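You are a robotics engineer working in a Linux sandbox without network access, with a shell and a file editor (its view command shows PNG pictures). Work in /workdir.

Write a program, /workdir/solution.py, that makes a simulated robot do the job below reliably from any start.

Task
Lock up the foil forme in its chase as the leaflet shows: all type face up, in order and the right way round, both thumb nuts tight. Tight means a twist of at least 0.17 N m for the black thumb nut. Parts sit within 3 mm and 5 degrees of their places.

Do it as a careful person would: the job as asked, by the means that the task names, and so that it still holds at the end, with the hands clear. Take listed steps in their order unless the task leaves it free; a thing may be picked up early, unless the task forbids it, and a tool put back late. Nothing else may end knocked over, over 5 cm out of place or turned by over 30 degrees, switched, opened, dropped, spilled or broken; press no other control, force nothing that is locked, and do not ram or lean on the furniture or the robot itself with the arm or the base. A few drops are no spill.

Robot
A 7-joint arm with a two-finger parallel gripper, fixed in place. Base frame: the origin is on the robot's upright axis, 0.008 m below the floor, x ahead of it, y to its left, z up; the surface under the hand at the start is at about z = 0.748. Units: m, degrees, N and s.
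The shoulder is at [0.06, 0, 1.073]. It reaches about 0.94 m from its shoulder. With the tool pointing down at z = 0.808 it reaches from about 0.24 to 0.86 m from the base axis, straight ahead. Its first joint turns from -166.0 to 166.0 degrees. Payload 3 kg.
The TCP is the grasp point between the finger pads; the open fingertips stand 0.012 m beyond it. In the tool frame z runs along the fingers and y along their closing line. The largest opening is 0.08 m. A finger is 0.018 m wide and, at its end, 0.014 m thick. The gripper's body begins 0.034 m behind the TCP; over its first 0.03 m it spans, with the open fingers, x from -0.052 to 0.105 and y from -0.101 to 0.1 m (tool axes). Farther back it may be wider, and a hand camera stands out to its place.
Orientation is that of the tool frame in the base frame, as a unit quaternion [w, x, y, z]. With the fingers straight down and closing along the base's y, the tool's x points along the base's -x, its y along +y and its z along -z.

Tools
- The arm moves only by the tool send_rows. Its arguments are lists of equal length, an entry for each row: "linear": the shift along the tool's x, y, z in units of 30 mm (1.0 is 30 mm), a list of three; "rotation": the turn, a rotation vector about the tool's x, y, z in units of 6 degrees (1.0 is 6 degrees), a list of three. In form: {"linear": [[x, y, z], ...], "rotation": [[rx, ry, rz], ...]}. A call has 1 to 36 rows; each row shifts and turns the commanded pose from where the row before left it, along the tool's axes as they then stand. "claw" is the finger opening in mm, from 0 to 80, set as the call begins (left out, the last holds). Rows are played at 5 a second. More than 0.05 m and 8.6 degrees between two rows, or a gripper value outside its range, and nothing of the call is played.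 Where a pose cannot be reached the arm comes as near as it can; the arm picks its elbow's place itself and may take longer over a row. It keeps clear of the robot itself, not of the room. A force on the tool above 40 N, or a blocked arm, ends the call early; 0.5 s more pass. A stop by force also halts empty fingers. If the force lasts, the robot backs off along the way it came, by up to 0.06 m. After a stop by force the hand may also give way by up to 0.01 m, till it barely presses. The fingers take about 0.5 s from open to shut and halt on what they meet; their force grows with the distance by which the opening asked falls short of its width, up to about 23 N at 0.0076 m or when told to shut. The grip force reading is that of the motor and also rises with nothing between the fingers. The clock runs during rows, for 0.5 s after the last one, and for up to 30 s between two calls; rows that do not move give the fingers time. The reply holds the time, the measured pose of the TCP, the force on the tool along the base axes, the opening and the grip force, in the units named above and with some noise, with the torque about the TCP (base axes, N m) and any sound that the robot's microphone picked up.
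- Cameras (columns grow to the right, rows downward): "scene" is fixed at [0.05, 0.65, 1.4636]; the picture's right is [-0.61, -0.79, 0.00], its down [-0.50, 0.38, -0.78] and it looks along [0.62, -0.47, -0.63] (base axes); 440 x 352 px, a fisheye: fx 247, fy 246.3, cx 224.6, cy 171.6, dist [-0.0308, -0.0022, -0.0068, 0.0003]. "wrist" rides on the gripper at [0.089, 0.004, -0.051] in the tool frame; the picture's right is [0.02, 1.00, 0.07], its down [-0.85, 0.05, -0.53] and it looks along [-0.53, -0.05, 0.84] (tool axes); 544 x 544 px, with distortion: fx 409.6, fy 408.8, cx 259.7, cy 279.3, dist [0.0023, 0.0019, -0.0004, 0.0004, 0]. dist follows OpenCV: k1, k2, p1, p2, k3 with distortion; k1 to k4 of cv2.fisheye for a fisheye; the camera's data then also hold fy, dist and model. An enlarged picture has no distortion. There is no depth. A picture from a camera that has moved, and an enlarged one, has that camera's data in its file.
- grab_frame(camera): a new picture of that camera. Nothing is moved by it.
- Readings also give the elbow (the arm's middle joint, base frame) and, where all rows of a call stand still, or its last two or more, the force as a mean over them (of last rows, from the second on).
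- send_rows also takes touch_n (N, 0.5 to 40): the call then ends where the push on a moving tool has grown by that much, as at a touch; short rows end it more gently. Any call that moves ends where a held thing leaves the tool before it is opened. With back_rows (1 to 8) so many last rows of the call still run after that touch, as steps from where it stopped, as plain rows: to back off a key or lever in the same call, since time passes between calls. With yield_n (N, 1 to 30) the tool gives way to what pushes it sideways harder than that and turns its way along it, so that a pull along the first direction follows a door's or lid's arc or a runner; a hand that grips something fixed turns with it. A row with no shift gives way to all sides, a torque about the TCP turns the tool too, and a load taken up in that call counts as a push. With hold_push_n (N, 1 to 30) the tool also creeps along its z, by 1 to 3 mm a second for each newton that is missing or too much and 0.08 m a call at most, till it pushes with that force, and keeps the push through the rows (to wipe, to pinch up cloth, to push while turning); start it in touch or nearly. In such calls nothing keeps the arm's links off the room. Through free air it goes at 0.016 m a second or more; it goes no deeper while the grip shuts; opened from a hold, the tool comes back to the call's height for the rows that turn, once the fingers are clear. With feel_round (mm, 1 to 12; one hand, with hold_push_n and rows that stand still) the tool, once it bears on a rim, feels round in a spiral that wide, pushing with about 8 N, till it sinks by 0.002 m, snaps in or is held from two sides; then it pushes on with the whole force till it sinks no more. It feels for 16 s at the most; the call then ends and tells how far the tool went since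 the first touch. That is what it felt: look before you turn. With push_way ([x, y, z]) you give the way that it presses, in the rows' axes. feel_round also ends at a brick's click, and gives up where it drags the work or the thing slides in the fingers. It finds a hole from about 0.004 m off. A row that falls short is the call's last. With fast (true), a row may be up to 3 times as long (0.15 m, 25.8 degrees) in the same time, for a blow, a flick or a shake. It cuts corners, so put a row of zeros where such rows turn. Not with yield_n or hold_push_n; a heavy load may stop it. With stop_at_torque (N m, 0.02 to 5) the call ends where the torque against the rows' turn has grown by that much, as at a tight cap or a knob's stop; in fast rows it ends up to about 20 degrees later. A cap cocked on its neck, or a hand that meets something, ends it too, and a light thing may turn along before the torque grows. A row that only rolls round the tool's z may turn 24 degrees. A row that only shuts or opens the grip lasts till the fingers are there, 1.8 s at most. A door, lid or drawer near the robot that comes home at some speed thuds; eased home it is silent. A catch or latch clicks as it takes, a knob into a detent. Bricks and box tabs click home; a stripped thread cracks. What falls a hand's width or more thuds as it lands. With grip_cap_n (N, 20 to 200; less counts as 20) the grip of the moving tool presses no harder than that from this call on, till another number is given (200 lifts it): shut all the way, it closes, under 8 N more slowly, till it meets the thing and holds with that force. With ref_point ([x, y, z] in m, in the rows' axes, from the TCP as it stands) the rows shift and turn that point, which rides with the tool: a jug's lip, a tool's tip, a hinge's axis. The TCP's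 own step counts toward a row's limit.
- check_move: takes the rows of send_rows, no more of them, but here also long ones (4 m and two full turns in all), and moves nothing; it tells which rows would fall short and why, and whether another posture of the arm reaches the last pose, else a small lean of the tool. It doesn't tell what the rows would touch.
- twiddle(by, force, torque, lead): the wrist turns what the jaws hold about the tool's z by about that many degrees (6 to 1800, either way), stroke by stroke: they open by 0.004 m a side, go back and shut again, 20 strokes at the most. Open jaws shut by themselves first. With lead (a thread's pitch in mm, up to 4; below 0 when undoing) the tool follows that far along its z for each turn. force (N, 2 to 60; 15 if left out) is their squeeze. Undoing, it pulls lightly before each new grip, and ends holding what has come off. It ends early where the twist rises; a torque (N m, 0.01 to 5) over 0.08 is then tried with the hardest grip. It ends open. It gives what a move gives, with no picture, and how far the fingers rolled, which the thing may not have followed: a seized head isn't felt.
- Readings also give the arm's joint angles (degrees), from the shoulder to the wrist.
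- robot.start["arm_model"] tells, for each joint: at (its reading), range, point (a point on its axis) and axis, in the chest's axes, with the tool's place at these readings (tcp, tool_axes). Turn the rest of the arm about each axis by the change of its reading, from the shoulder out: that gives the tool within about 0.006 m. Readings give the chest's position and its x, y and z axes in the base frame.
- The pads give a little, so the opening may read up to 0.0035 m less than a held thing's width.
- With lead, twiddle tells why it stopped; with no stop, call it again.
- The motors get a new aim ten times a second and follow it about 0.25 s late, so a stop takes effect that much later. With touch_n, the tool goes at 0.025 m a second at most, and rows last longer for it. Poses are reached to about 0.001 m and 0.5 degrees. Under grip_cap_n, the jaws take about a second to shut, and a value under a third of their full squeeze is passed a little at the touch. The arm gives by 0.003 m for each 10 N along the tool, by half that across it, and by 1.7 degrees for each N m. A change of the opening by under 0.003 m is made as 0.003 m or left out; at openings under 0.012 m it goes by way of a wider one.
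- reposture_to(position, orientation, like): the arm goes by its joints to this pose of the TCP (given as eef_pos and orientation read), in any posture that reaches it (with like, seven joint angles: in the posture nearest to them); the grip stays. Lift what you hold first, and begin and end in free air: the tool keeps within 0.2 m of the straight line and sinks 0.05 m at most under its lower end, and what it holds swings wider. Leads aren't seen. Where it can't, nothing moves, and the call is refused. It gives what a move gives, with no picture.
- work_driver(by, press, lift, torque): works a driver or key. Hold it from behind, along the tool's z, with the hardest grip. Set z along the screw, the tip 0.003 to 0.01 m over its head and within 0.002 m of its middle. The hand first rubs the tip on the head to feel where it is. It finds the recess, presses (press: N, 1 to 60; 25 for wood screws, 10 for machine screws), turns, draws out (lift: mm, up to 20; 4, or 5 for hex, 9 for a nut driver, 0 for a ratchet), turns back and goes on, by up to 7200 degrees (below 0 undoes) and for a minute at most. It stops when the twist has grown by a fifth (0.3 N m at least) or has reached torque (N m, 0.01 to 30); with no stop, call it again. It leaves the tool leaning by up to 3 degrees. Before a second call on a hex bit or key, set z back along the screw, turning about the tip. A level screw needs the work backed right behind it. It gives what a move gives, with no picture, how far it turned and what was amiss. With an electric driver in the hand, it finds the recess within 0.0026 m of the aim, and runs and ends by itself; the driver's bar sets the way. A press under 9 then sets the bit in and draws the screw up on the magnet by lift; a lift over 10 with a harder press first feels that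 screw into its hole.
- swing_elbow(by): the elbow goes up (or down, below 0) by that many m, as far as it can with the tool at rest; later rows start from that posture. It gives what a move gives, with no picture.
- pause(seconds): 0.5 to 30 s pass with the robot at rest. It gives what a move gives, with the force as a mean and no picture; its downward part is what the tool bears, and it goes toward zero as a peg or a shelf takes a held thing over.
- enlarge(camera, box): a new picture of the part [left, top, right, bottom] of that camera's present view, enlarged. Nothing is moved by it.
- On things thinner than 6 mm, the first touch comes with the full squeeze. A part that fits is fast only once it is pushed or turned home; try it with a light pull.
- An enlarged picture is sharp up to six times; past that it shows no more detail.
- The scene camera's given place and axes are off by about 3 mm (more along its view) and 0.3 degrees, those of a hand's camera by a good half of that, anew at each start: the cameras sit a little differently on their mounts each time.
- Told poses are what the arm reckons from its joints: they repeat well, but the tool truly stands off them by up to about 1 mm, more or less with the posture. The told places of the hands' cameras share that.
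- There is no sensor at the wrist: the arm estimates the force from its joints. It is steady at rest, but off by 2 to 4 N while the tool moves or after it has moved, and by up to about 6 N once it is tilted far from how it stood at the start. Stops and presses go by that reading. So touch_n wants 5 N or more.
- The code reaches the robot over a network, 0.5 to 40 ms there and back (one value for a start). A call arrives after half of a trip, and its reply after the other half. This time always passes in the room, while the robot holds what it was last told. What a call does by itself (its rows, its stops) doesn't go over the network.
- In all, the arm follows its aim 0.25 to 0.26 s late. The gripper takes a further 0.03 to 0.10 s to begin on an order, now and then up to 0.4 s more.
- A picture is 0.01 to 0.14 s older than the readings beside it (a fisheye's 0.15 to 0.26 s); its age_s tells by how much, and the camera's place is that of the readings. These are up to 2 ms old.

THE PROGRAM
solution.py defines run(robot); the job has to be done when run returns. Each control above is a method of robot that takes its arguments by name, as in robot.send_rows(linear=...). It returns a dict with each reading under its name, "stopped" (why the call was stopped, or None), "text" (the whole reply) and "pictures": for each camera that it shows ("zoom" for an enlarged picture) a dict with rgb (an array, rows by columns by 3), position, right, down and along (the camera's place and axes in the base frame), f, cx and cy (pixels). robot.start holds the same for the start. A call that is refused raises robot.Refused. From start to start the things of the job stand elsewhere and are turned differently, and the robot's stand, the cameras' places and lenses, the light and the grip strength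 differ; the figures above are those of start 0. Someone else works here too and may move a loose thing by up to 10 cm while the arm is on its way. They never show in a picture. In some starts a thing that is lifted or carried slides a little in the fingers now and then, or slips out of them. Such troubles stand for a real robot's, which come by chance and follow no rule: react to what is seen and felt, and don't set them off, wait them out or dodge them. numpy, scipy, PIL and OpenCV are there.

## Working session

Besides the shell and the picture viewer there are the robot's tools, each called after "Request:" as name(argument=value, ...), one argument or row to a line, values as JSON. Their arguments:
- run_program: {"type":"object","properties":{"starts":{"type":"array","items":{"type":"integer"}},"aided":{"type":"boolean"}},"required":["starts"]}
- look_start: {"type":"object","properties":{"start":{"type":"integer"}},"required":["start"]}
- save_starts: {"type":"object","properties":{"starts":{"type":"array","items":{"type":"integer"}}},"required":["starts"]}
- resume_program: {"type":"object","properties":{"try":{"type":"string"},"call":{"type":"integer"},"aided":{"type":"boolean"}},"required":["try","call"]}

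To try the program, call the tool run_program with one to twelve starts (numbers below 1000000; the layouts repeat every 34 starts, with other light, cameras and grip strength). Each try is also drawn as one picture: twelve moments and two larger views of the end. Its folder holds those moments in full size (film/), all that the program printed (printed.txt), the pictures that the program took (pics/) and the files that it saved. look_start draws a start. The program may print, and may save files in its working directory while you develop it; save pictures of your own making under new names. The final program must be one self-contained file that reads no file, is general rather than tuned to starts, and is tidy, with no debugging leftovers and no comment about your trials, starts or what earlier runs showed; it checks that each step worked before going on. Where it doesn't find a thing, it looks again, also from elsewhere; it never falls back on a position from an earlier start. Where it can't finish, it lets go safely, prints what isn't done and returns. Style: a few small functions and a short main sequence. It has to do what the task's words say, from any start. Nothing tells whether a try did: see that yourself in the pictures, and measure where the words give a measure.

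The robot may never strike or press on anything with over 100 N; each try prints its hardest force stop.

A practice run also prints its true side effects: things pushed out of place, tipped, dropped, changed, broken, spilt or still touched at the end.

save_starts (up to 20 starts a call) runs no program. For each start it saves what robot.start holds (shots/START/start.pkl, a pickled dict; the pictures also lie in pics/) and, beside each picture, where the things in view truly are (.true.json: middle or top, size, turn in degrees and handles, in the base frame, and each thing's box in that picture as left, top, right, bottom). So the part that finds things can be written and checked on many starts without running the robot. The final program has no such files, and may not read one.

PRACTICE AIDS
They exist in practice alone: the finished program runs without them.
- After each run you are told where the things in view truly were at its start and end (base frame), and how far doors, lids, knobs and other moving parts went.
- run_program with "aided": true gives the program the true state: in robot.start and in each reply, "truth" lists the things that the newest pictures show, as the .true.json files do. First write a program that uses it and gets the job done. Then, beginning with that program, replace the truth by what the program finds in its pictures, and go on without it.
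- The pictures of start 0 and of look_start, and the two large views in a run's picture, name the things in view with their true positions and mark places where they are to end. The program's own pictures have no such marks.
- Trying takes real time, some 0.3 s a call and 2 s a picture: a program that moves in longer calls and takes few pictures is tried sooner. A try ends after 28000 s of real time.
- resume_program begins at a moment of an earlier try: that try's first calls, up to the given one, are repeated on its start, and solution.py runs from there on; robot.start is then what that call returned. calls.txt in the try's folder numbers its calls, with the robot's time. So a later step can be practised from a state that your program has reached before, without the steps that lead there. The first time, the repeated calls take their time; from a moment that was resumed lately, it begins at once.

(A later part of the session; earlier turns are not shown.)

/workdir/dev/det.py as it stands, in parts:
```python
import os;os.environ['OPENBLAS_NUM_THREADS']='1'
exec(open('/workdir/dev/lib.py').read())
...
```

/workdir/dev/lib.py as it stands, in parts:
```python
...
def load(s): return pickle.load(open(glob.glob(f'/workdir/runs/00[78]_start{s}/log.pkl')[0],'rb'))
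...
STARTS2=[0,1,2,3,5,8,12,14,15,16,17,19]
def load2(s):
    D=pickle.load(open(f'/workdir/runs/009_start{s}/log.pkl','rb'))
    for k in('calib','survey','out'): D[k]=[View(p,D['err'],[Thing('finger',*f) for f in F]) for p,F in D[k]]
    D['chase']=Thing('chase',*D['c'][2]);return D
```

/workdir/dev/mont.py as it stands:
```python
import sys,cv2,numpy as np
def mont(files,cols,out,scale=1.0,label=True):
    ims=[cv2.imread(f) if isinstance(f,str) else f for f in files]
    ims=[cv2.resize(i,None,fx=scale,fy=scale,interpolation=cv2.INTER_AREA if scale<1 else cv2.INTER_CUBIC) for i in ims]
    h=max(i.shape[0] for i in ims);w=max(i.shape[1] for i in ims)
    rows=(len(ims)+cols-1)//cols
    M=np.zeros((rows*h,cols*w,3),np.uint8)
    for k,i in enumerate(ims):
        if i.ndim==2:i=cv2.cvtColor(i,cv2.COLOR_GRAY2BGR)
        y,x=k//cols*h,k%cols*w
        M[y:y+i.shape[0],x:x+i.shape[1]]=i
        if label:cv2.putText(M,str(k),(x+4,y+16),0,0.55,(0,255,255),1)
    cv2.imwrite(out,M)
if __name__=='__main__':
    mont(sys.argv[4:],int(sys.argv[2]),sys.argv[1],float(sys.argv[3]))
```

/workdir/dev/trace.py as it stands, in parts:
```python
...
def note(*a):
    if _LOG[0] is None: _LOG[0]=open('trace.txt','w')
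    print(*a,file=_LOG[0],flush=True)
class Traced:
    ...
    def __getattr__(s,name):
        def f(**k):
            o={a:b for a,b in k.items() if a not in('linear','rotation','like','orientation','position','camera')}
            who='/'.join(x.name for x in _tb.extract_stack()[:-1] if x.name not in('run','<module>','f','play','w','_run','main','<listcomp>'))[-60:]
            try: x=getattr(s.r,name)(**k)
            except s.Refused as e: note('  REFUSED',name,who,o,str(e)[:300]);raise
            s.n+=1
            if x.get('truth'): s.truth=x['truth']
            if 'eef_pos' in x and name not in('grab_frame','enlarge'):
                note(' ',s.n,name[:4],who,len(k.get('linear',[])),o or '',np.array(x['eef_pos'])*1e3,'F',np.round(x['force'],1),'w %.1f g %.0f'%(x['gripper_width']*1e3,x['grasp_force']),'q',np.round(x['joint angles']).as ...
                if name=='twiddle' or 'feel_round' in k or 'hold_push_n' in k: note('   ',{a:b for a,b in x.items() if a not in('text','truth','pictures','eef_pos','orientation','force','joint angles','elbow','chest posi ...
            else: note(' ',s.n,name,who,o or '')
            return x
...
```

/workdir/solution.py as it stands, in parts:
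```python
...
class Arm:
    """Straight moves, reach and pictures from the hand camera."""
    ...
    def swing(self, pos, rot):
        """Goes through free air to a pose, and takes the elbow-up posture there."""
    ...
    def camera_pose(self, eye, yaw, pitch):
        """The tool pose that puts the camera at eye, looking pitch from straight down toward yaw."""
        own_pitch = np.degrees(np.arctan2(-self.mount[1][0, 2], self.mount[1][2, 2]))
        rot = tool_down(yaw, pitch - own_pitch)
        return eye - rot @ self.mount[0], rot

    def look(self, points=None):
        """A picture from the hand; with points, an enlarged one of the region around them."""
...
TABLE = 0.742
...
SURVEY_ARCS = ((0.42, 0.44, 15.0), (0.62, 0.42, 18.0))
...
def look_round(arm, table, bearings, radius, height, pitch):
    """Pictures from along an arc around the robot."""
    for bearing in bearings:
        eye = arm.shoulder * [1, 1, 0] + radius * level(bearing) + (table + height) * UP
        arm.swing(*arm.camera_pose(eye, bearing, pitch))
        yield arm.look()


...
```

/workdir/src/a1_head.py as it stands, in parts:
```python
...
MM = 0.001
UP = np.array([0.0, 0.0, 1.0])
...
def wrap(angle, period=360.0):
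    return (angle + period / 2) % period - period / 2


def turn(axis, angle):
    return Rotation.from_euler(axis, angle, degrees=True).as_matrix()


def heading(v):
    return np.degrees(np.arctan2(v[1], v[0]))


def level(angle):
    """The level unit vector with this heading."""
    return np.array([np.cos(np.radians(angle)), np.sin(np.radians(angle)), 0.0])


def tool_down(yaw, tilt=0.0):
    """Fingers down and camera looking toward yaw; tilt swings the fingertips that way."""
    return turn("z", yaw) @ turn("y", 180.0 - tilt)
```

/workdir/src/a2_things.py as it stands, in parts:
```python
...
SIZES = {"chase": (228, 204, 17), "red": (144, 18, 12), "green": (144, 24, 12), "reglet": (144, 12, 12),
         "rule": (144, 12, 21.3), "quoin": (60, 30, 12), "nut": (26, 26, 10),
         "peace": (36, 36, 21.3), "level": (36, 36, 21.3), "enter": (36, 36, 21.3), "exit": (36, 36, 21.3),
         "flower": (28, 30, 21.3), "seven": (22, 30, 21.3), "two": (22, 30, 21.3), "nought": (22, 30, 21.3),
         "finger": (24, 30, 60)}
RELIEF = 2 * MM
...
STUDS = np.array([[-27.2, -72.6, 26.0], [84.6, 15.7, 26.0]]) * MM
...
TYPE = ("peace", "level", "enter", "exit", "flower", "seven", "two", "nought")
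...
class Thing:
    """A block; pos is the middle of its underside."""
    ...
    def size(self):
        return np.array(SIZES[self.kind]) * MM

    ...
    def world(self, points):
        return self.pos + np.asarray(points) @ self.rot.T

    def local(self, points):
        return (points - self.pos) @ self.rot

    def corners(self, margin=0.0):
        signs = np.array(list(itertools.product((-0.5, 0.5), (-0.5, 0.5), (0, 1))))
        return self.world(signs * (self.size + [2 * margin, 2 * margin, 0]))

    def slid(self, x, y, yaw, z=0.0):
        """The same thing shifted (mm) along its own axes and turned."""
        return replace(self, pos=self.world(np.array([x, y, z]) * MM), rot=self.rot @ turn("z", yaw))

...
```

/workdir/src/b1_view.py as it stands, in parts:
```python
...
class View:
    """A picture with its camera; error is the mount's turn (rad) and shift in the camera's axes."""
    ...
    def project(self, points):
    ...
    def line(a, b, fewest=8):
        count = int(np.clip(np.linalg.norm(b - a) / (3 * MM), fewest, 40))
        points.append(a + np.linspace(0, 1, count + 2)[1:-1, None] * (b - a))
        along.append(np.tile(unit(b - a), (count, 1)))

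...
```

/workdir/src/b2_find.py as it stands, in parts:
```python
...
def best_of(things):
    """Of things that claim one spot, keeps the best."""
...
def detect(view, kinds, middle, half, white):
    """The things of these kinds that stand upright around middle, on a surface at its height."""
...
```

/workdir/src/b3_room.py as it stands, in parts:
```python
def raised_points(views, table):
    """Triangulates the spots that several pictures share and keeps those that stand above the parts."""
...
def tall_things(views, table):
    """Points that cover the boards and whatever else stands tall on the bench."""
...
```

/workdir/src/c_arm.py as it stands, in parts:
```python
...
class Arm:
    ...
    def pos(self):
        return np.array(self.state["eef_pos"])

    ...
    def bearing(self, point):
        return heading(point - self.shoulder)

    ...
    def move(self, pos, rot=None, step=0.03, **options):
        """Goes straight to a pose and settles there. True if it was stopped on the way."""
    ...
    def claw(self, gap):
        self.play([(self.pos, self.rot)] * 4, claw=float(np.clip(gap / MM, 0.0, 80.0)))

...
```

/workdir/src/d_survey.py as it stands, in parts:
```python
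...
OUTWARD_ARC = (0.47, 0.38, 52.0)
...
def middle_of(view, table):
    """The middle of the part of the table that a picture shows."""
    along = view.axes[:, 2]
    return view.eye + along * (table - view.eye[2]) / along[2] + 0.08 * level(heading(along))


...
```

```bash
cd /workdir && d=$(ls -d runs/* | tail -1); grep -v grab_frame $d/trace.txt | grep -v paus | head -9 | cut -c1-420; grep -v '^  [0-9]' $d/trace.txt | cut -c1-200; python3 dev/mont.py v/m.png 3 1 $(ls $d/pics/*_scene.png | tail -2) $d/pics/*zoom.png
```

```text
  3 repo _run_module_as_main/_run_code/look_round/swing 0  [ 264.4  446.6 1107.5] F [-0.8  0.4 -1.3] w 80.0 g 0 q [ 65  -2   0 114   0  83   0] 
  7 repo _run_module_as_main/_run_code/look_round/swing 0  [  14.9  489.1 1108. ] F [-1.8 -1.  -1.5] w 80.0 g 0 q [ 78  -2  18 114   1  83   0] 
  11 repo _run_module_as_main/_run_code/look_round/swing 0  [ -28.1  483.  1107.5] F [-0.5  0.2 -0.8] w 80.0 g 0 q [ 80  -2  20 114   1  83   0] 
  15 repo _run_module_as_main/_run_code/look_round/swing 0  [ -94.7  466.3 1108.6] F [ 0.1 -1.  -1.6] w 80.0 g 0 q [107  -2   1 114   0  83   0] 
  REFUSED reposture_to _run_module_as_main/_run_code/look_round/swing {} it found no way there; nothing moved
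  19 send _run_module_as_main/_run_code/look_round/swing/move 8  [-172.6  425.6 1107.5] F [-0.2  0.7  0.9] w 80.0 g 0 q [111  -3   8 115   1  83   0] 
  23 repo _run_module_as_main/_run_code/look_round/swing 0  [ 301.9  427.3 1107.5] F [-2.7  0.3 -3.1] w 80.0 g 0 q [ 75  -2 -14 114   0  83   1] 
  26 repo _run_module_as_main/_run_code/look_round/swing 0  [ 542.1   89.5 1108.4] F [ 0.4  1.5 -1.8] w 80.0 g 0 q [ 23  -2 -12 114   0  83   1] 
  29 repo _run_module_as_main/_run_code/find_chase/look_round/swing 0  [ 542.    93.9 1108.2] F [ 0.3 -1.3 -0.2] w 80.0 g 0 q [ 24  -2 -12 114   0  83   1] 
  REFUSED reposture_to _run_module_as_main/_run_code/look_round/swing {} it found no way there; nothing moved
chase moved [-0.03  0.12  0.  ] -0.047556110987557076 0.9760765550239234
yaw 0 h 15 gap to stud 12.148442284242357 [-0.07  0.21 -0.5 ]
chase moved [-0.22 -0.09  0.  ] -0.030022868499031574 0.9758454106280193
yaw 0 h 10 gap to stud 12.486737075324946 [ 0.16  0.99 -0.4 ]
chase moved [ 0.   -0.01  0.  ] 0.0104024456211107 0.9711538461538461
yaw 0 h 5 gap to stud 12.125213384269713 [-1.48  1.46 -3.  ]
chase moved [-0.07 -0.09  0.  ] 0.0038708310825370518 0.9855769230769231
yaw 0 h 1.5 gap to stud 12.271290320036414 [-1.    1.28 -2.4 ]
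chase moved [0.39 0.07 0.  ] 0.04519405179144087 0.9935064935064936
yaw 90 h 15 gap to stud 7.763727234660465 [-1.13  1.1  -1.8 ]
chase moved [-0.01 -0.09  0.  ] 0.0036180391500124642 0.9935064935064936
yaw 90 h 10 gap to stud 8.180283003646004 [-1.87 -0.29 -1.4 ]
chase moved [-0.26  0.24  0.  ] 0.016071459427394075 0.993485342019544
yaw 90 h 5 gap to stud 7.702273844518849 [-0.9  -0.56 -1.7 ]
chase moved [ 0.04 -0.08  0.  ] 0.00487182625153082 0.9935064935064936
yaw 90 h 1.5 gap to stud 7.806028595730126 [ 0.11 -1.13 -1.3 ]
F 8 [ 0.48 78.12 22.08] [-1.53 -1.87 -0.8 ]
chase moved [0.3  0.14 0.  ] 0.02500340004499435 0.993485342019544
F 12 [ 0.62 78.01 20.98] [ 0.08 -0.12 -0.9 ]
chase moved [-0.15  1.33  0.  ] -0.07473457004113016 0.9935064935064936
F 18 [-0.94 79.79 21.38] [ -0.19 -12.64   3.1 ]
chase moved [-0.02  1.83  0.  ] 0.028097641934323292 0.9935064935064936
F 25 [ 0.5  80.16 21.28] [ -0.46 -13.61   2.7 ]
chase moved [-0.18  1.7   0.  ] -0.024645969589641936 0.9935064935064936
```

View /workdir/v/m.png

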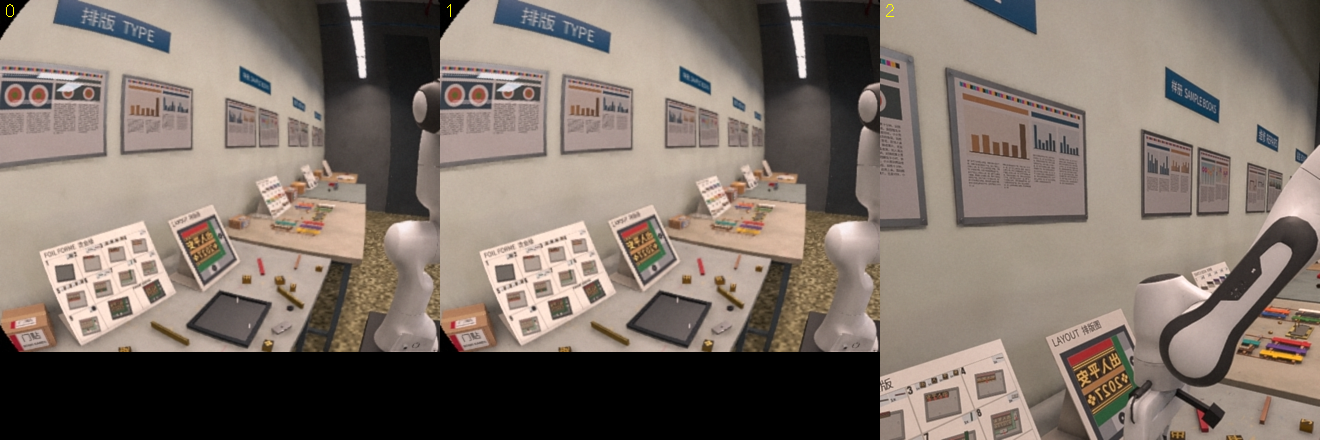

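```bash
cd /workdir && python3 - <<'EOF'
import pickle,numpy as np
np.set_printoptions(precision=2,suppress=True)
for s in range(20):
    d=pickle.load(open(f'shots/{s}/start.pkl','rb'));p=np.array(d['pictures']['scene']['position']);h=np.array(d['eef_pos'])
    print(s,p,'bearing %.0f r %.2f'%(np.degrees(np.arctan2(p[1],p[0]-.06)),np.hypot(p[0]-.06,p[1])),'hand %.0f z %.2f'%(np.degrees(np.arctan2(h[1],h[0]-.06)),h[2]),end=' | ' if s%2==0 else '\n')
EOF
python3 dev/mont.py v/m.png 3 0.8 $(ls runs/009_start2/film/*.png | head -3) runs/010_start2/pics/0{13,18,24}_wrist.png 2>&1 | tail -1; ls runs/010_start2/pics/*wrist.png | head -8; ls runs/009_start2/film
```

```text
0 [0.05 0.65 1.46] bearing 91 r 0.65 hand 6 z 1.05 | 1 [ 0.22 -0.5   1.46] bearing -72 r 0.52 hand 20 z 1.02
2 [0.22 0.65 1.3 ] bearing 76 r 0.67 hand 65 z 1.02 | 3 [ 0.05 -0.65  1.46] bearing -91 r 0.65 hand 45 z 1.05
4 [0.22 0.65 1.45] bearing 76 r 0.67 hand 6 z 1.04 | 5 [ 0.4  -0.5   1.46] bearing -56 r 0.60 hand 83 z 1.05
6 [0.05 0.65 1.29] bearing 91 r 0.65 hand -16 z 0.98 | 7 [0.22 0.65 1.3 ] bearing 76 r 0.67 hand 19 z 1.02
8 [0.05 0.65 1.3 ] bearing 91 r 0.65 hand 52 z 1.06 | 9 [0.05 0.65 1.46] bearing 91 r 0.65 hand -3 z 1.01
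10 [ 0.4  -0.5   1.45] bearing -56 r 0.60 hand -3 z 1.02 | 11 [0.22 0.65 1.45] bearing 76 r 0.67 hand -23 z 1.02
12 [ 0.4  -0.5   1.45] bearing -56 r 0.60 hand 91 z 1.00 | 13 [0.22 0.5  1.45] bearing 72 r 0.52 hand 78 z 1.08
14 [ 0.22 -0.5   1.45] bearing -72 r 0.52 hand 100 z 1.04 | 15 [0.4  0.65 1.29] bearing 62 r 0.73 hand 36 z 1.02
16 [ 0.22 -0.65  1.46] bearing -76 r 0.67 hand 56 z 1.03 | 17 [0.4  0.5  1.46] bearing 56 r 0.60 hand 62 z 0.98
18 [ 0.22 -0.65  1.46] bearing -76 r 0.67 hand 56 z 1.00 | 19 [ 0.4  -0.5   1.45] bearing -56 r 0.60 hand 74 z 1.01

runs/010_start2/pics/000_wrist.png
runs/010_start2/pics/002_wrist.png
runs/010_start2/pics/005_wrist.png
runs/010_start2/pics/009_wrist.png
runs/010_start2/pics/013_wrist.png
runs/010_start2/pics/017_wrist.png
runs/010_start2/pics/022_wrist.png
runs/010_start2/pics/026_wrist.png
00_0s.png
01_13s.png
02_26s.png
03_41s.png
04_52s.png
05_63s.png
06_69s.png
07_80s.png
08_91s.png
09_102s.png
10_115s.png
11_125s.png
```

```bash
cd /workdir && cat > dev/x1.py <<'EOF'
def run(robot):
    print(robot.start['text'][:420])
    robot=Traced(robot);arm=Arm(robot)
    list(look_round(arm,TABLE,[70],*SURVEY_ARCS[0]))
    arm.swing(*arm.camera_pose(np.array([.3,.4,1.15]),175,70));arm.look()
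EOF
cat src/*.py dev/trace.py dev/x1.py > solution.py
```

```text
(no output)
```

Request:
resume_program(
  try="009_start2",
  call=9,
)

```text
start 2: the program ran to its end; ended at 23 s after 8 calls; force stops 0; side effects: none; picture: runs/011_start2/film.png
truly, at the start (base frame, m): steel chase middle [0.585, 0.116, 0.76], turned -81.0 degrees; red head furniture middle [0.673, -0.25, 0.753], turned -55.0 degrees; beech reglet middle [0.542, -0.377, 0.753], turned -79.0 degrees; green furniture middle [0.666, 0.646, 0.753], turned 134.0 degrees; green furniture middle [0.515, 0.631, 0.753], turned 2.0 degrees; brass rule middle [0.681, 0.304, 0.759], turned -175.0 degrees; brass rule middle [0.463, -0.08, 0.759], turned 152.0 degrees; peace character type middle [0.703, 0.454, 0.759], turned -33.0 degrees; level character type middle [0.545, -0.172, 0.759], turned -52.0 degrees; enter character type middle [0.424, 0.354, 0.759], turned -56.0 degrees; exit character type middle [0.665, -0.111, 0.759], turned 30.0 degrees; flower ornament middle [0.42, 0.18, 0.759], turned -166.0 degrees; figure seven type middle [0.602, 0.459, 0.759], turned -125.0 degrees; figure two type middle [0.427, -0.344, 0.759], turned 94.0 degrees; figure nought type middle [0.477, -0.146, 0.759], turned 16.0 degrees; figure two type middle [0.533, 0.373, 0.759], turned 152.0 degrees
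truly, at the end (base frame, m): steel chase middle [0.585, 0.116, 0.76], turned -81.0 degrees; red head furniture middle [0.673, -0.25, 0.753], turned -55.0 degrees; green furniture middle [0.666, 0.646, 0.753], turned 134.0 degrees; green furniture middle [0.515, 0.631, 0.753], turned 2.0 degrees; brass rule middle [0.681, 0.304, 0.759], turned -175.0 degrees; brass rule middle [0.463, -0.08, 0.759], turned 152.0 degrees; peace character type middle [0.703, 0.454, 0.759], turned -33.0 degrees; level character type middle [0.545, -0.172, 0.759], turned -52.0 degrees; enter character type middle [0.424, 0.354, 0.759], turned -56.0 degrees; exit character type middle [0.665, -0.111, 0.759], turned 30.0 degrees; flower ornament middle [0.42, 0.18, 0.759], turned -166.0 degrees; figure seven type middle [0.602, 0.459, 0.759], turned -125.0 degrees; figure nought type middle [0.477, -0.146, 0.759], turned 16.0 degrees; figure two type middle [0.533, 0.373, 0.759], turned 152.0 degrees; flower ornament middle [0.468, 0.316, 0.759], turned 70.0 degrees; wedge quoin middle [0.531, 0.52, 0.753], turned 111.0 degrees
t: 11.9
eef_pos: [-0.1867, 0.4132, 1.1073]
orientation: [0.061, 0.862, -0.493, 0.106]
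force: [0.0, 0.0, -1.4]
torque: [-0.04, 0.11, -0.03]
gripper_width: 0.08
grasp_force: 0.0
joint angles: [157.4, -5.2, -35.4, 115.8, -2.6, 82.5, 2.6]
elbow: [0.043, 0.0592, 1.3941]
out of reach, approached as far as the arm can: row 8 (row 8: the arm would meet the robot's body; short by 0.009 m and 1.0 degrees)
joints allow a turn a
```

```bash
cd /workdir && d=$(ls -d runs/* | tail -1); cp $(ls $d/pics/*wrist.png | tail -1) v/m.png
```

```text
(no output)
```

View /workdir/v/m.png

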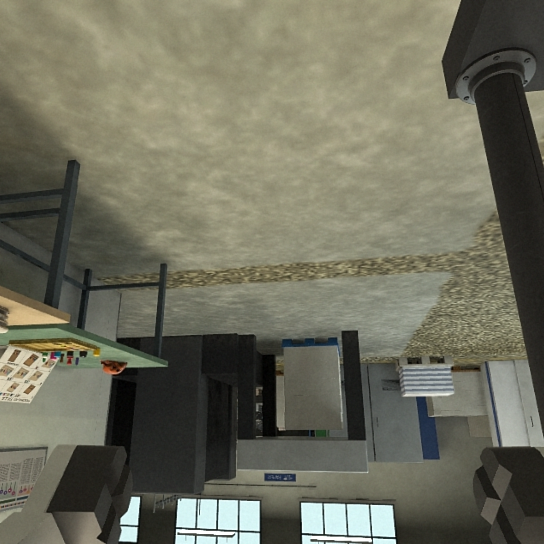

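```bash
cd /workdir && python3 - <<'EOF'
exec(open('/workdir/dev/lib.py').read())
for s in (2,8,15):
    D=load2(s);c=D['chase'];az=heading(c.pos-D['shoulder'])
    B=list(range(-60,61,20))+list(range(60,-61,-20))+list(range(-50,51,10));A=[SURVEY_ARCS[0]]*7+[SURVEY_ARCS[1]]*7+[OUTWARD_ARC]*11
    print(s,[(int(az+b),int(e)) for v,b,a in zip(D['survey']+D['out'],B,A) if (e:=np.linalg.norm(np.array(v.picture['position'])-(D['shoulder']*[1,1,0]+a[0]*level(az+b)+(c.pos[2]+a[1])*UP))/MM)>1.9])
EOF
cat > solution.py <<'EOF'
def run(robot):
    print(robot.start['text'][:520])
    robot.grab_frame(camera='scene')
EOF
```

```text
2 []
8 []
15 []
```

Request:
resume_program(
  try="009_start2",
  call=65,
)

```text
start 2: the program ran to its end; ended at 81 s after 1 calls; force stops 0; side effects: none; picture: runs/012_start2/film.png
truly, at the start (base frame, m): steel chase middle [0.585, 0.116, 0.76], turned -81.0 degrees; red head furniture middle [0.673, -0.25, 0.753], turned -55.0 degrees; beech reglet middle [0.542, -0.377, 0.753], turned -79.0 degrees; green furniture middle [0.666, 0.646, 0.753], turned 134.0 degrees; green furniture middle [0.515, 0.631, 0.753], turned 2.0 degrees; brass rule middle [0.681, 0.304, 0.759], turned -175.0 degrees; brass rule middle [0.463, -0.08, 0.759], turned 152.0 degrees; peace character type middle [0.703, 0.454, 0.759], turned -33.0 degrees; level character type middle [0.545, -0.172, 0.759], turned -52.0 degrees; enter character type middle [0.424, 0.354, 0.759], turned -56.0 degrees; exit character type middle [0.665, -0.111, 0.759], turned 30.0 degrees; flower ornament middle [0.42, 0.18, 0.759], turned -166.0 degrees; figure seven type middle [0.602, 0.459, 0.759], turned -125.0 degrees; figure two type middle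 [0.427, -0.344, 0.759], turned 94.0 degrees; figure nought type middle [0.477, -0.146, 0.759], turned 16.0 degrees; figure two type middle [0.533, 0.373, 0.759], turned 152.0 degrees
truly, at the end (base frame, m): green furniture middle [0.666, 0.646, 0.753], turned 134.0 degrees; green furniture middle [0.515, 0.631, 0.753], turned 2.0 degrees; wedge quoin middle [0.531, 0.52, 0.753], turned 111.0 degrees
t: 81.1
eef_pos: [0.2644, 0.6639, 1.0974]
orientation: [-0.079, -0.587, 0.803, -0.06]
force: [-1.5, -2.5, -0.5]
torque: [0.21, -0.21, 0.03]
gripper_width: 0.0796
grasp_force: 0.0
joint angles: [72.1, 37.9, 1.4, 57.5, -0.8, 96.0, 0.9]
elbow: [0.138, 0.2472, 1.2721]
chest position: [0.0, 0.0001, 1.0732]
chest axes: [[1.0, 0.0, 0.0], [0.0, 1.0, 0.0001], [0.0, -0.0001, 1.0]]
```

```bash
cd /workdir && cat > dev/x1.py <<'EOF'
def run(robot):
    robot=Traced(robot);arm=Arm(robot)
    list(look_round(arm,TABLE,[35.4,5.4],*SURVEY_ARCS[0]))
    az=heading([.525,.116]);tz=.748
    S=[v for arc,way in zip(SURVEY_ARCS,(1,-1)) for v in look_round(arm,tz,az+way*np.arange(-60,61,20),*arc)]
    O=list(look_round(arm,tz,az+np.arange(-50,51,10),*OUTWARD_ARC))
EOF
sed -i "s/'run','<module>'/'run','_run_module_as_main','_run_code','<module>'/" dev/trace.py
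cat src/*.py dev/trace.py dev/x1.py > solution.py
```

```text
(no output)
```

Request:
resume_program(
  try="009_start2",
  call=9,
)

```text
start 2: the program ran to its end; ended at 85 s after 83 calls; force stops 0; side effects: none; picture: runs/013_start2/film.png
truly, at the start (base frame, m): steel chase middle [0.585, 0.116, 0.76], turned -81.0 degrees; red head furniture middle [0.673, -0.25, 0.753], turned -55.0 degrees; beech reglet middle [0.542, -0.377, 0.753], turned -79.0 degrees; green furniture middle [0.666, 0.646, 0.753], turned 134.0 degrees; green furniture middle [0.515, 0.631, 0.753], turned 2.0 degrees; brass rule middle [0.681, 0.304, 0.759], turned -175.0 degrees; brass rule middle [0.463, -0.08, 0.759], turned 152.0 degrees; peace character type middle [0.703, 0.454, 0.759], turned -33.0 degrees; level character type middle [0.545, -0.172, 0.759], turned -52.0 degrees; enter character type middle [0.424, 0.354, 0.759], turned -56.0 degrees; exit character type middle [0.665, -0.111, 0.759], turned 30.0 degrees; flower ornament middle [0.42, 0.18, 0.759], turned -166.0 degrees; figure seven type middle [0.602, 0.459, 0.759], turned -125.0 degrees; figure two type middle [0.427, -0.344, 0.759], turned 94.0 degrees; figure nought type middle [0.477, -0.146, 0.759], turned 16.0 degrees; figure two type middle [0.533, 0.373, 0.759], turned 152.0 degrees
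truly, at the end (base frame, m): steel chase middle [0.585, 0.116, 0.76], turned -81.0 degrees; green furniture middle [0.666, 0.646, 0.753], turned 134.0 degrees; green furniture middle [0.515, 0.631, 0.753], turned 2.0 degrees; brass rule middle [0.681, 0.304, 0.759], turned -175.0 degrees; peace character type middle [0.703, 0.454, 0.759], turned -33.0 degrees; enter character type middle [0.424, 0.354, 0.759], turned -56.0 degrees; figure seven type middle [0.602, 0.459, 0.759], turned -125.0 degrees; figure two type middle [0.533, 0.373, 0.759], turned 152.0 degrees; flower ornament middle [0.468, 0.316, 0.759], turned 70.0 degrees; wedge quoin middle [0.531, 0.52, 0.753], turned 111.0 degrees
```

```bash
cd /workdir && d=$(ls -d runs/* | tail -1); grep -B3 -A1 STOP $d/trace.txt | cut -c1-400
```

```text
(no output)
```

```bash
cd /workdir
cat > dev/obs.py <<'EOF'
import os;os.environ['OPENBLAS_NUM_THREADS']='1'
exec(open('/workdir/dev/lib.py').read())
def det(s):
    D=load2(s);z=D['chase'].pos[2]
    return s,[[(t.kind,t.pos,t.rot,t.score) for t in detect(v,[k for k in SIZES if k not in('finger','chase')],middle_of(v,z),.4,D['white'])] for v in D['survey']+D['out'][::2]]
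if not os.path.exists('dev/det3.pkl'):
    import multiprocessing as mp
    with mp.Pool(2) as P: pickle.dump(dict(P.map(det,STARTS2,1)),open('dev/det3.pkl','wb'))
DD=pickle.load(open('dev/det3.pkl','rb'))
ims=[];out={}
for s in STARTS2:
    D=load2(s);ch=D['chase'];cp=ch.pos;t0=time.time()
    V=D['out']
    R=raised_points(V,cp[2]);P=tall_things(V,cp[2]);out[s]=P
    az=heading(cp-[.06,0,0]);Z=turn('z',-az)
    im=np.full((300,440,3),255,np.uint8)
    def px(p):
        q=(p-[.06,0,0])@Z.T;return np.int32(np.c_[220-q[:,1]*310,300-(q[:,0]-.25)*310])
    for p,u in zip(P,px(P)): cv2.circle(im,tuple(map(int,u)),1,(255-int((p[2]-cp[2])*800),200,int((p[2]-cp[2])*800)),-1)
    for u in px(R): cv2.circle(im,tuple(map(int,u)),0,(0,0,0),-1)
    A=[Thing(*t) for o in DD[s] for t in o];n=0
    for b in best_of(A)+[ch]:
        ok=[a for a in A if a.kind==b.kind and np.linalg.norm(a.pos-b.pos)<.004]
        if b.score>.85 or len(ok)>1 and b.score>.72: cv2.polylines(im,[px(b.corners()[[0,2,6,4]])],True,(0,0,200));n+=1
    for u in px(ch.world(STUDS)): cv2.circle(im,tuple(map(int,u)),2,(0,0,200),-1)
    cv2.circle(im,(220,300+77),int(.8*310),(150,150,150));cv2.putText(im,f's{s}',(30,16),0,.5,(0,0,0))
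    q=ch.local(P);d=np.linalg.norm(np.maximum(abs(q[:,:2])-ch.size[:2]/2,0),axis=1)
    print(s,n-1,len(R),len(P),'%.1fs'%(time.time()-t0),'chase gap at foot %.0f, at 50mm %.0f'%(d.min()/MM,d[q[:,2]>.05].min()/MM),'top %.2f'%q[:,2].max())
    ims.append(im)
mont(ims[:12],3,'v/m.png',label=False);pickle.dump(out,open('dev/obs.pkl','wb'))
EOF
python3 dev/obs.py
```

```text
0 22 2483 4597 1.7s chase gap at foot 90, at 50mm 122 top 0.29
1 20 2573 4646 2.0s chase gap at foot 36, at 50mm 68 top 0.29
2 20 1870 4279 1.5s chase gap at foot 53, at 50mm 84 top 0.29
3 21 2773 4529 1.8s chase gap at foot 60, at 50mm 92 top 0.29
5 22 2110 3849 2.0s chase gap at foot 29, at 50mm 61 top 0.29
8 22 1757 3879 1.7s chase gap at foot 23, at 50mm 55 top 0.29
12 21 2000 5397 1.9s chase gap at foot 123, at 50mm 162 top 0.29
14 22 2453 4585 1.4s chase gap at foot 125, at 50mm 157 top 0.29
15 21 2440 5385 1.6s chase gap at foot 121, at 50mm 153 top 0.29
16 20 1685 4529 1.4s chase gap at foot 158, at 50mm 190 top 0.29
17 20 2172 5608 1.9s chase gap at foot 154, at 50mm 186 top 0.29
19 22 1850 3851 1.5s chase gap at foot 54, at 50mm 86 top 0.29
```

View /workdir/v/m.png

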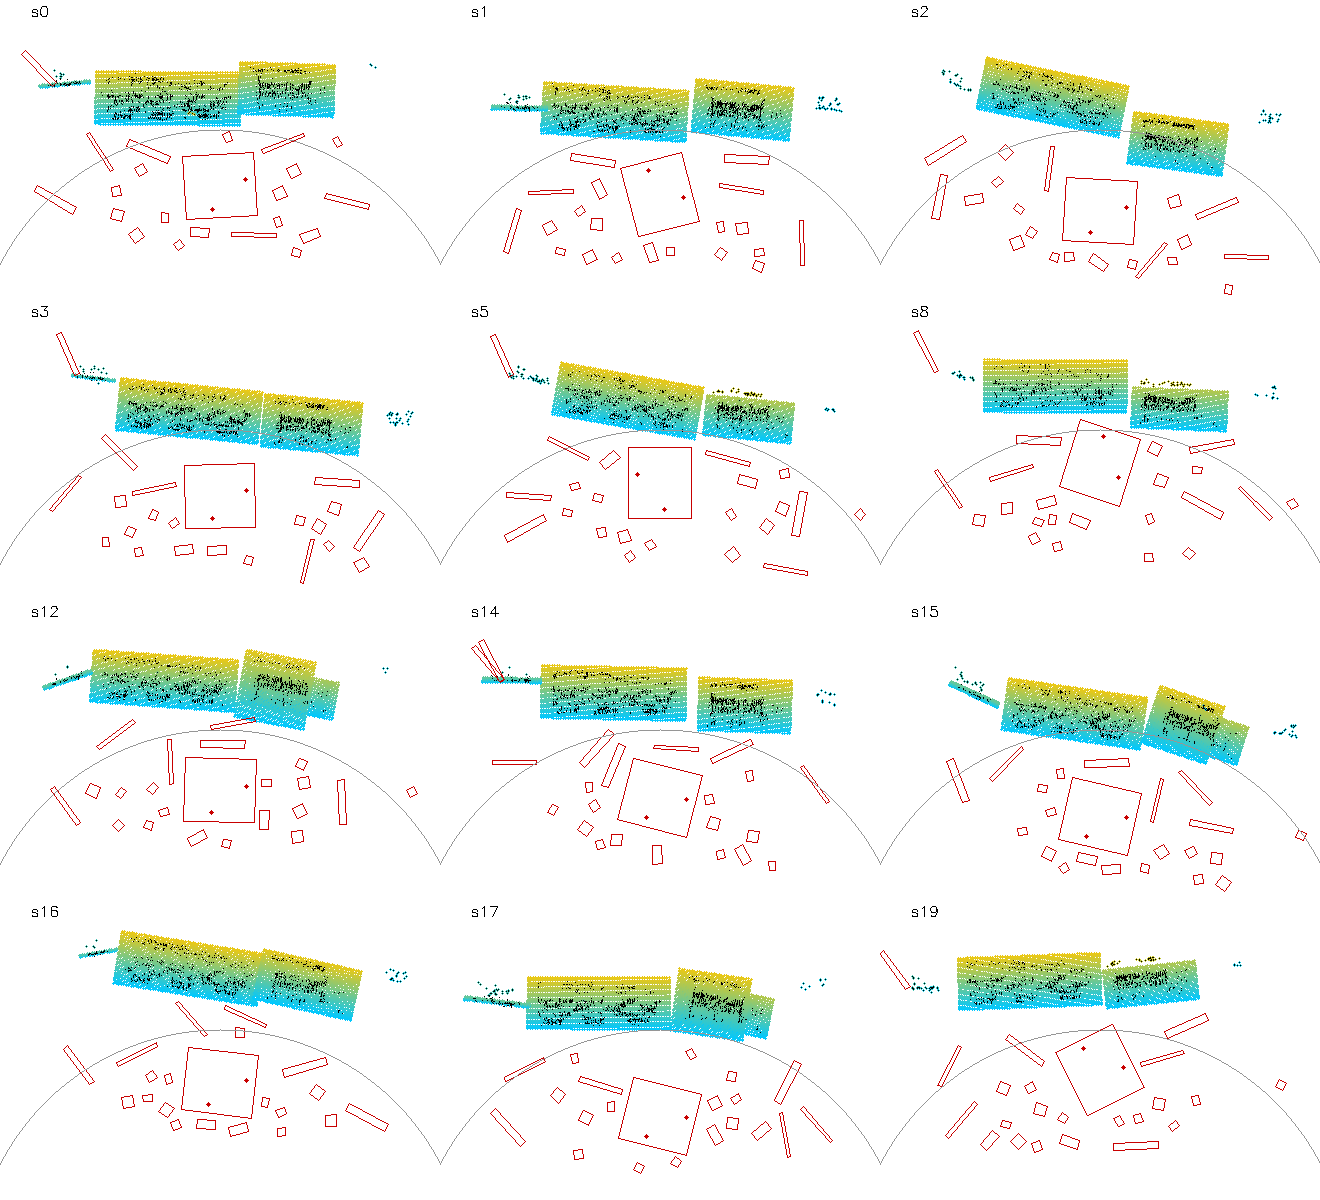

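```bash
cd /workdir
cat >> dev/trace.py <<'EOF'
def _kind(n): return [k for k in ('chase','reglet','green','red','rule','quoin','nut','peace','level','enter','exit','flower','seven','two','nought','') if k in n][0]
def _tt(t): return Thing(_kind(t['name']),np.array(t['centre'][:2]+[t['foot_top_z'][0]]),turn('z',t['yaw']),t['foot_top_z'][1]-t['foot_top_z'][0])
def true(robot,kind,near=None):
    L=[_tt(t) for t in robot.truth or [] if _kind(t['name'])==kind]
    if not L: return None
    return L[0] if near is None else min(L,key=lambda t:np.linalg.norm(t.pos-near))
EOF
cat > dev/x1.py <<'EOF'
def run(robot):
    robot=Traced(robot);P={k:true(robot,k) for k in('chase','rule','red','reglet','level','exit','two')};G=true(robot,'green',np.array([.5,.6,.75]));arm=Arm(robot);tz=P['chase'].pos[2];log=[]
    sc=robot.start['pictures']['scene'];p=np.array(sc['position'])+.5*np.array(sc['along']);p[2]+=.08
    for yaw in(heading(sc['along'])+90,heading(sc['along'])+180):
        arm.swing(p,tool_down(yaw));log.append((robot.enlarge(camera='scene',box=[130,0,320,170])['pictures']['zoom'],arm.pos,arm.rot))
    _pk.dump(log,open('log.pkl','wb'))
    def rep(tag,t):
        arm.look();u=true(robot,t.kind,arm.pos);note(tag,t.kind,'moved',(u.pos-t.pos)/MM,'yaw %.1f h %.1f'%(wrap(u.yaw-t.yaw),u.score/MM),'tool',(u.pos-arm.pos)@arm.rot/MM,'w %.1f'%(arm.gap/MM));return u
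    for t,off in((G,60),(P['rule'],45),(P['level'],0)):
        if abs(wrap(t.yaw-arm.bearing(t.pos)))>90: t=t.slid(0,0,180)
        R=tool_down(t.yaw);g=t.world(np.array([off,0,14.5 if t.kind=='green' else 18])*MM)
        arm.swing(g+.2*UP,R);arm.claw(t.size[1]+.016);arm.move(g+.04*UP);f0=robot.pause(seconds=1)['force'];arm.move(g);arm.claw(0);rep('grip',t)
        arm.move(g+.04*UP);s=robot.pause(seconds=1);note('weight',np.array(s['force'])-f0,s['torque']);rep('up',t);robot.pause(seconds=15);rep('15s',t)
        arm.move(g+.004*UP);arm.move(g-.004*UP,step=1.1*MM,touch_n=5);note('touch',(arm.pos-g)/MM);arm.claw(t.size[1]+.004);rep('down',t);arm.move(g+.2*UP)
    arm.claw(0)
    for t,tilt,F in((P['red'],0,5),(P['reglet'],30,5),(P['exit'],0,5)):
        b=arm.bearing(t.pos);R=tool_down(b+180*(tilt>0),-tilt);g=t.top+RELIEF*UP*(t.kind in TYPE)-R@[-.009*(tilt>0),0,.012]
        arm.swing(g+.2*UP,R);arm.move(g+.005*UP);arm.move(g-.005*UP,step=1.1*MM,touch_n=F);note('press',(arm.pos-g)/MM,arm.state['force'])
        arm.move(arm.pos-.04*level(b),step=.004,hold_push_n=4,push_way=(-UP@R).tolist());note('drag',-40*level(b),arm.state['force'])
        arm.move(arm.pos+.12*UP);rep('dragged',t);arm.move(arm.pos+.08*UP)
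EOF
cat src/*.py dev/trace.py dev/x1.py > solution.py
```

```text
(no output)
```

Request:
run_program(
  starts=[2],
  aided=true,
)

```text
start 2: the program ran to its end; ended at 177 s after 89 calls; force stops 0; side effects: none; picture: runs/014_start2/film.png
truly, at the start (base frame, m): steel chase middle [0.585, 0.116, 0.76], turned -81.0 degrees; red head furniture middle [0.673, -0.25, 0.753], turned -55.0 degrees; beech reglet middle [0.542, -0.377, 0.753], turned -79.0 degrees; green furniture middle [0.666, 0.646, 0.753], turned 134.0 degrees; green furniture middle [0.515, 0.631, 0.753], turned 2.0 degrees; brass rule middle [0.681, 0.304, 0.759], turned -175.0 degrees; brass rule middle [0.463, -0.08, 0.759], turned 152.0 degrees; peace character type middle [0.703, 0.454, 0.759], turned -33.0 degrees; level character type middle [0.545, -0.172, 0.759], turned -52.0 degrees; enter character type middle [0.424, 0.354, 0.759], turned -56.0 degrees; exit character type middle [0.665, -0.111, 0.759], turned 30.0 degrees; flower ornament middle [0.42, 0.18, 0.759], turned -166.0 degrees; figure seven type middle [0.602, 0.459, 0.759], turned -125.0 degrees; figure two type middle [0.427, -0.344, 0.759], turned 94.0 degrees; figure nought type middle [0.477, -0.146, 0.759], turned 16.0 degrees; figure two type middle [0.533, 0.373, 0.759], turned 152.0 degrees
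truly, at the end (base frame, m): steel chase middle [0.585, 0.116, 0.76], turned -81.0 degrees; red head furniture middle [0.637, -0.235, 0.753], turned -55.0 degrees; beech reglet middle [0.521, -0.36, 0.753], turned -79.0 degrees; green furniture middle [0.666, 0.646, 0.753], turned 134.0 degrees; green furniture middle [0.515, 0.631, 0.753], turned 2.0 degrees; brass rule middle [0.681, 0.303, 0.759], turned -175.0 degrees; brass rule middle [0.463, -0.08, 0.759], turned 152.0 degrees; peace character type middle [0.703, 0.454, 0.759], turned -33.0 degrees; level character type middle [0.545, -0.173, 0.759], turned -52.0 degrees; enter character type middle [0.424, 0.354, 0.759], turned -56.0 degrees; exit character type middle [0.629, -0.105, 0.759], turned 28.0 degrees; flower ornament middle [0.42, 0.18, 0.759], turned -166.0 degrees; figure seven type middle [0.602, 0.459, 0.759], turned -125.0 degrees; figure two type middle [0.427, -0.344, 0.759], turned 94.0 degrees; figure nought type middle [0.477, -0.146, 0.759], turned 16.0 degrees; figure two type middle [0.533, 0.373, 0.759], turned 152.0 degrees
```

```bash
cd /workdir && d=$(ls -d runs/* | tail -1); grep -v '^  [0-9]' $d/trace.txt | cut -c1-260; grep STOP $d/trace.txt | cut -c1-260 | head -3; python3 - $d <<'EOF'
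exec(open('/workdir/dev/lib.py').read())
ims=[]
for pic,pos,rot in pickle.load(open(sys.argv[1]+'/log.pkl','rb')):
    v=View(pic,np.zeros(6));im=pic['rgb'][...,::-1].copy();sc=660/im.shape[1];im=cv2.resize(im,None,fx=sc,fy=sc,interpolation=cv2.INTER_CUBIC)
    for lo,hi in (((-9,40,-6),(9,54,12)),((-11,-67,-34),(11,-40,-6)),((-33,-101,-110),(33,101,-34)),((33,-25,-75),(105,25,-34))):
        C=np.array(list(itertools.product(*zip(lo,hi))))*MM;u=np.int32((v.project(pos+C@rot.T)+.5)*sc)
        for i in range(8):
            for b in(1,2,4):
                if not i&b: cv2.line(im,tuple(map(int,u[i])),tuple(map(int,u[i|b])),(0,255,0),1)
    ims.append(im)
mont(ims,2,'v/m.png')
EOF
```

```text
  REFUSED reposture_to swing {} it found no way there; nothing moved
grip green moved [0. 0. 0.] yaw 0.0 h 12.0 tool [55.35 12.57 84.78] w 0.0
weight [ 1.1 -0.3  0.3] [-0.03, 0.03, 0.0]
up green moved [0. 0. 0.] yaw 0.0 h 12.0 tool [54.62 11.71 82.  ] w 0.0
15s green moved [0. 0. 0.] yaw 0.0 h 12.0 tool [54.62 11.71 82.  ] w 0.0
touch [ -6.66 -10.09  10.5 ]
down green moved [0. 0. 0.] yaw 0.0 h 12.0 tool [52.15 14.51 24.48] w 27.9
grip rule moved [ 0. -1.  0.] yaw -180.0 h 23.0 tool [44.73 -0.3  17.77] w 12.0
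weight [-0.9 -1.  -2.9] [-0.08, -0.36, -0.06]
up rule moved [ 0.  0. 40.] yaw -180.0 h 24.0 tool [44.72 -0.42 17.7 ] w 12.0
15s rule moved [ 0.  0. 39.] yaw -180.0 h 25.0 tool [44.72 -0.42 18.7 ] w 12.0
touch [ 0.07 -0.32 -0.2 ]
down rule moved [ 0. -1.  0.] yaw -180.0 h 23.0 tool [45.05 -0.48 17.88] w 16.0
grip level moved [-1.  0.  0.] yaw 0.0 h 23.0 tool [-0.07 -0.51 17.9 ] w 35.9
weight [-1.1  1.3 -3.3] [-0.05, -0.22, -0.07]
up level moved [ 0. -1. 40.] yaw 0.0 h 23.0 tool [-0.26 -0.62 17.6 ] w 35.9
15s level moved [ 0. -1. 40.] yaw 0.0 h 23.0 tool [-0.26 -0.62 17.6 ] w 35.9
touch [-0.1 -0.4  0.1]
down level moved [ 0. -1.  0.] yaw 0.0 h 23.0 tool [-0.3 -0.4 18.1] w 39.9
press [-0.1 -0.2  0.7] [-0.7, 0.1, 0.1]
    {'stopped': None, 't': 140.8, 'mean force': [1.83, -0.33, 5.34], 'torque': [0.02, 0.01, 0.05], "joints allow a turn about the tool's z of": [150.0, -240.0]}
drag [-37.04  15.11  -0.  ] [1.7, -0.4, 5.5]
dragged red moved [-36.  15.   0.] yaw 0.0 h 12.0 tool [ -1.     0.67 141.6 ] w 0.0
press [-0.41 -0.49  0.41] [-2.1, -2.3, -1.3]
    {'stopped': None, 't': 157.2, 'mean force': [-0.36, -1.34, 2.88], 'torque': [-0.04, -0.14, 0.06], "joints allow a turn about the tool's z of": [240.0, -190.0]}
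drag [-31.5   24.65  -0.  ] [-0.3, -1.5, 3.0]
dragged reglet moved [-21.  17.   0.] yaw 0.0 h 12.0 tool [-62.69  -0.91 130.75] w 0.0
press [-0.3 -0.5  0.7] [-1.4, 1.7, 0.2]
    {'stopped': None, 't': 173.8, 'mean force': [1.72, 1.11, 5.34], 'torque': [0.06, 0.08, -0.01], "joints allow a turn about the tool's z of": [160.0, -250.0]}
drag [-39.34   7.22  -0.  ] [0.3, 2.2, 6.1]
dragged exit moved [-36.   6.   0.] yaw -2.0 h 23.0 tool [ -2.46  -1.03 153.81] w 0.0
  24 send move 21 {'touch_n': 5} [568.3 623.  772. ] F [-2.6 -1.1 -0.7] w 0.0 g 17 q [51 82 -1 29  1 68 44] STOP stopped in row 16: the force on the tool changed by as much as was asked; the commanded pose now lies on the row's line, as far along as the tool g
  42 send move 9 {'touch_n': 5} [725.9 307.6 764.8] F [-1.7 -0.1 -2.5] w 12.0 g 22 q [26 57 -2 76  2 47 18] STOP stopped in row 8: the force on the tool changed by as much as was asked; the commanded pose now lies on the row's line, as far along as the tool go
  60 send move 9 {'touch_n': 5} [ 544.9 -172.4  765.1] F [-0.3  0.7 -2.5] w 35.9 g 22 q [-18  29  -1 132   1  19  32] STOP stopped in row 8: the force on the tool changed by as much as was asked; the commanded pose now lies on the row's line, as far along as t
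```

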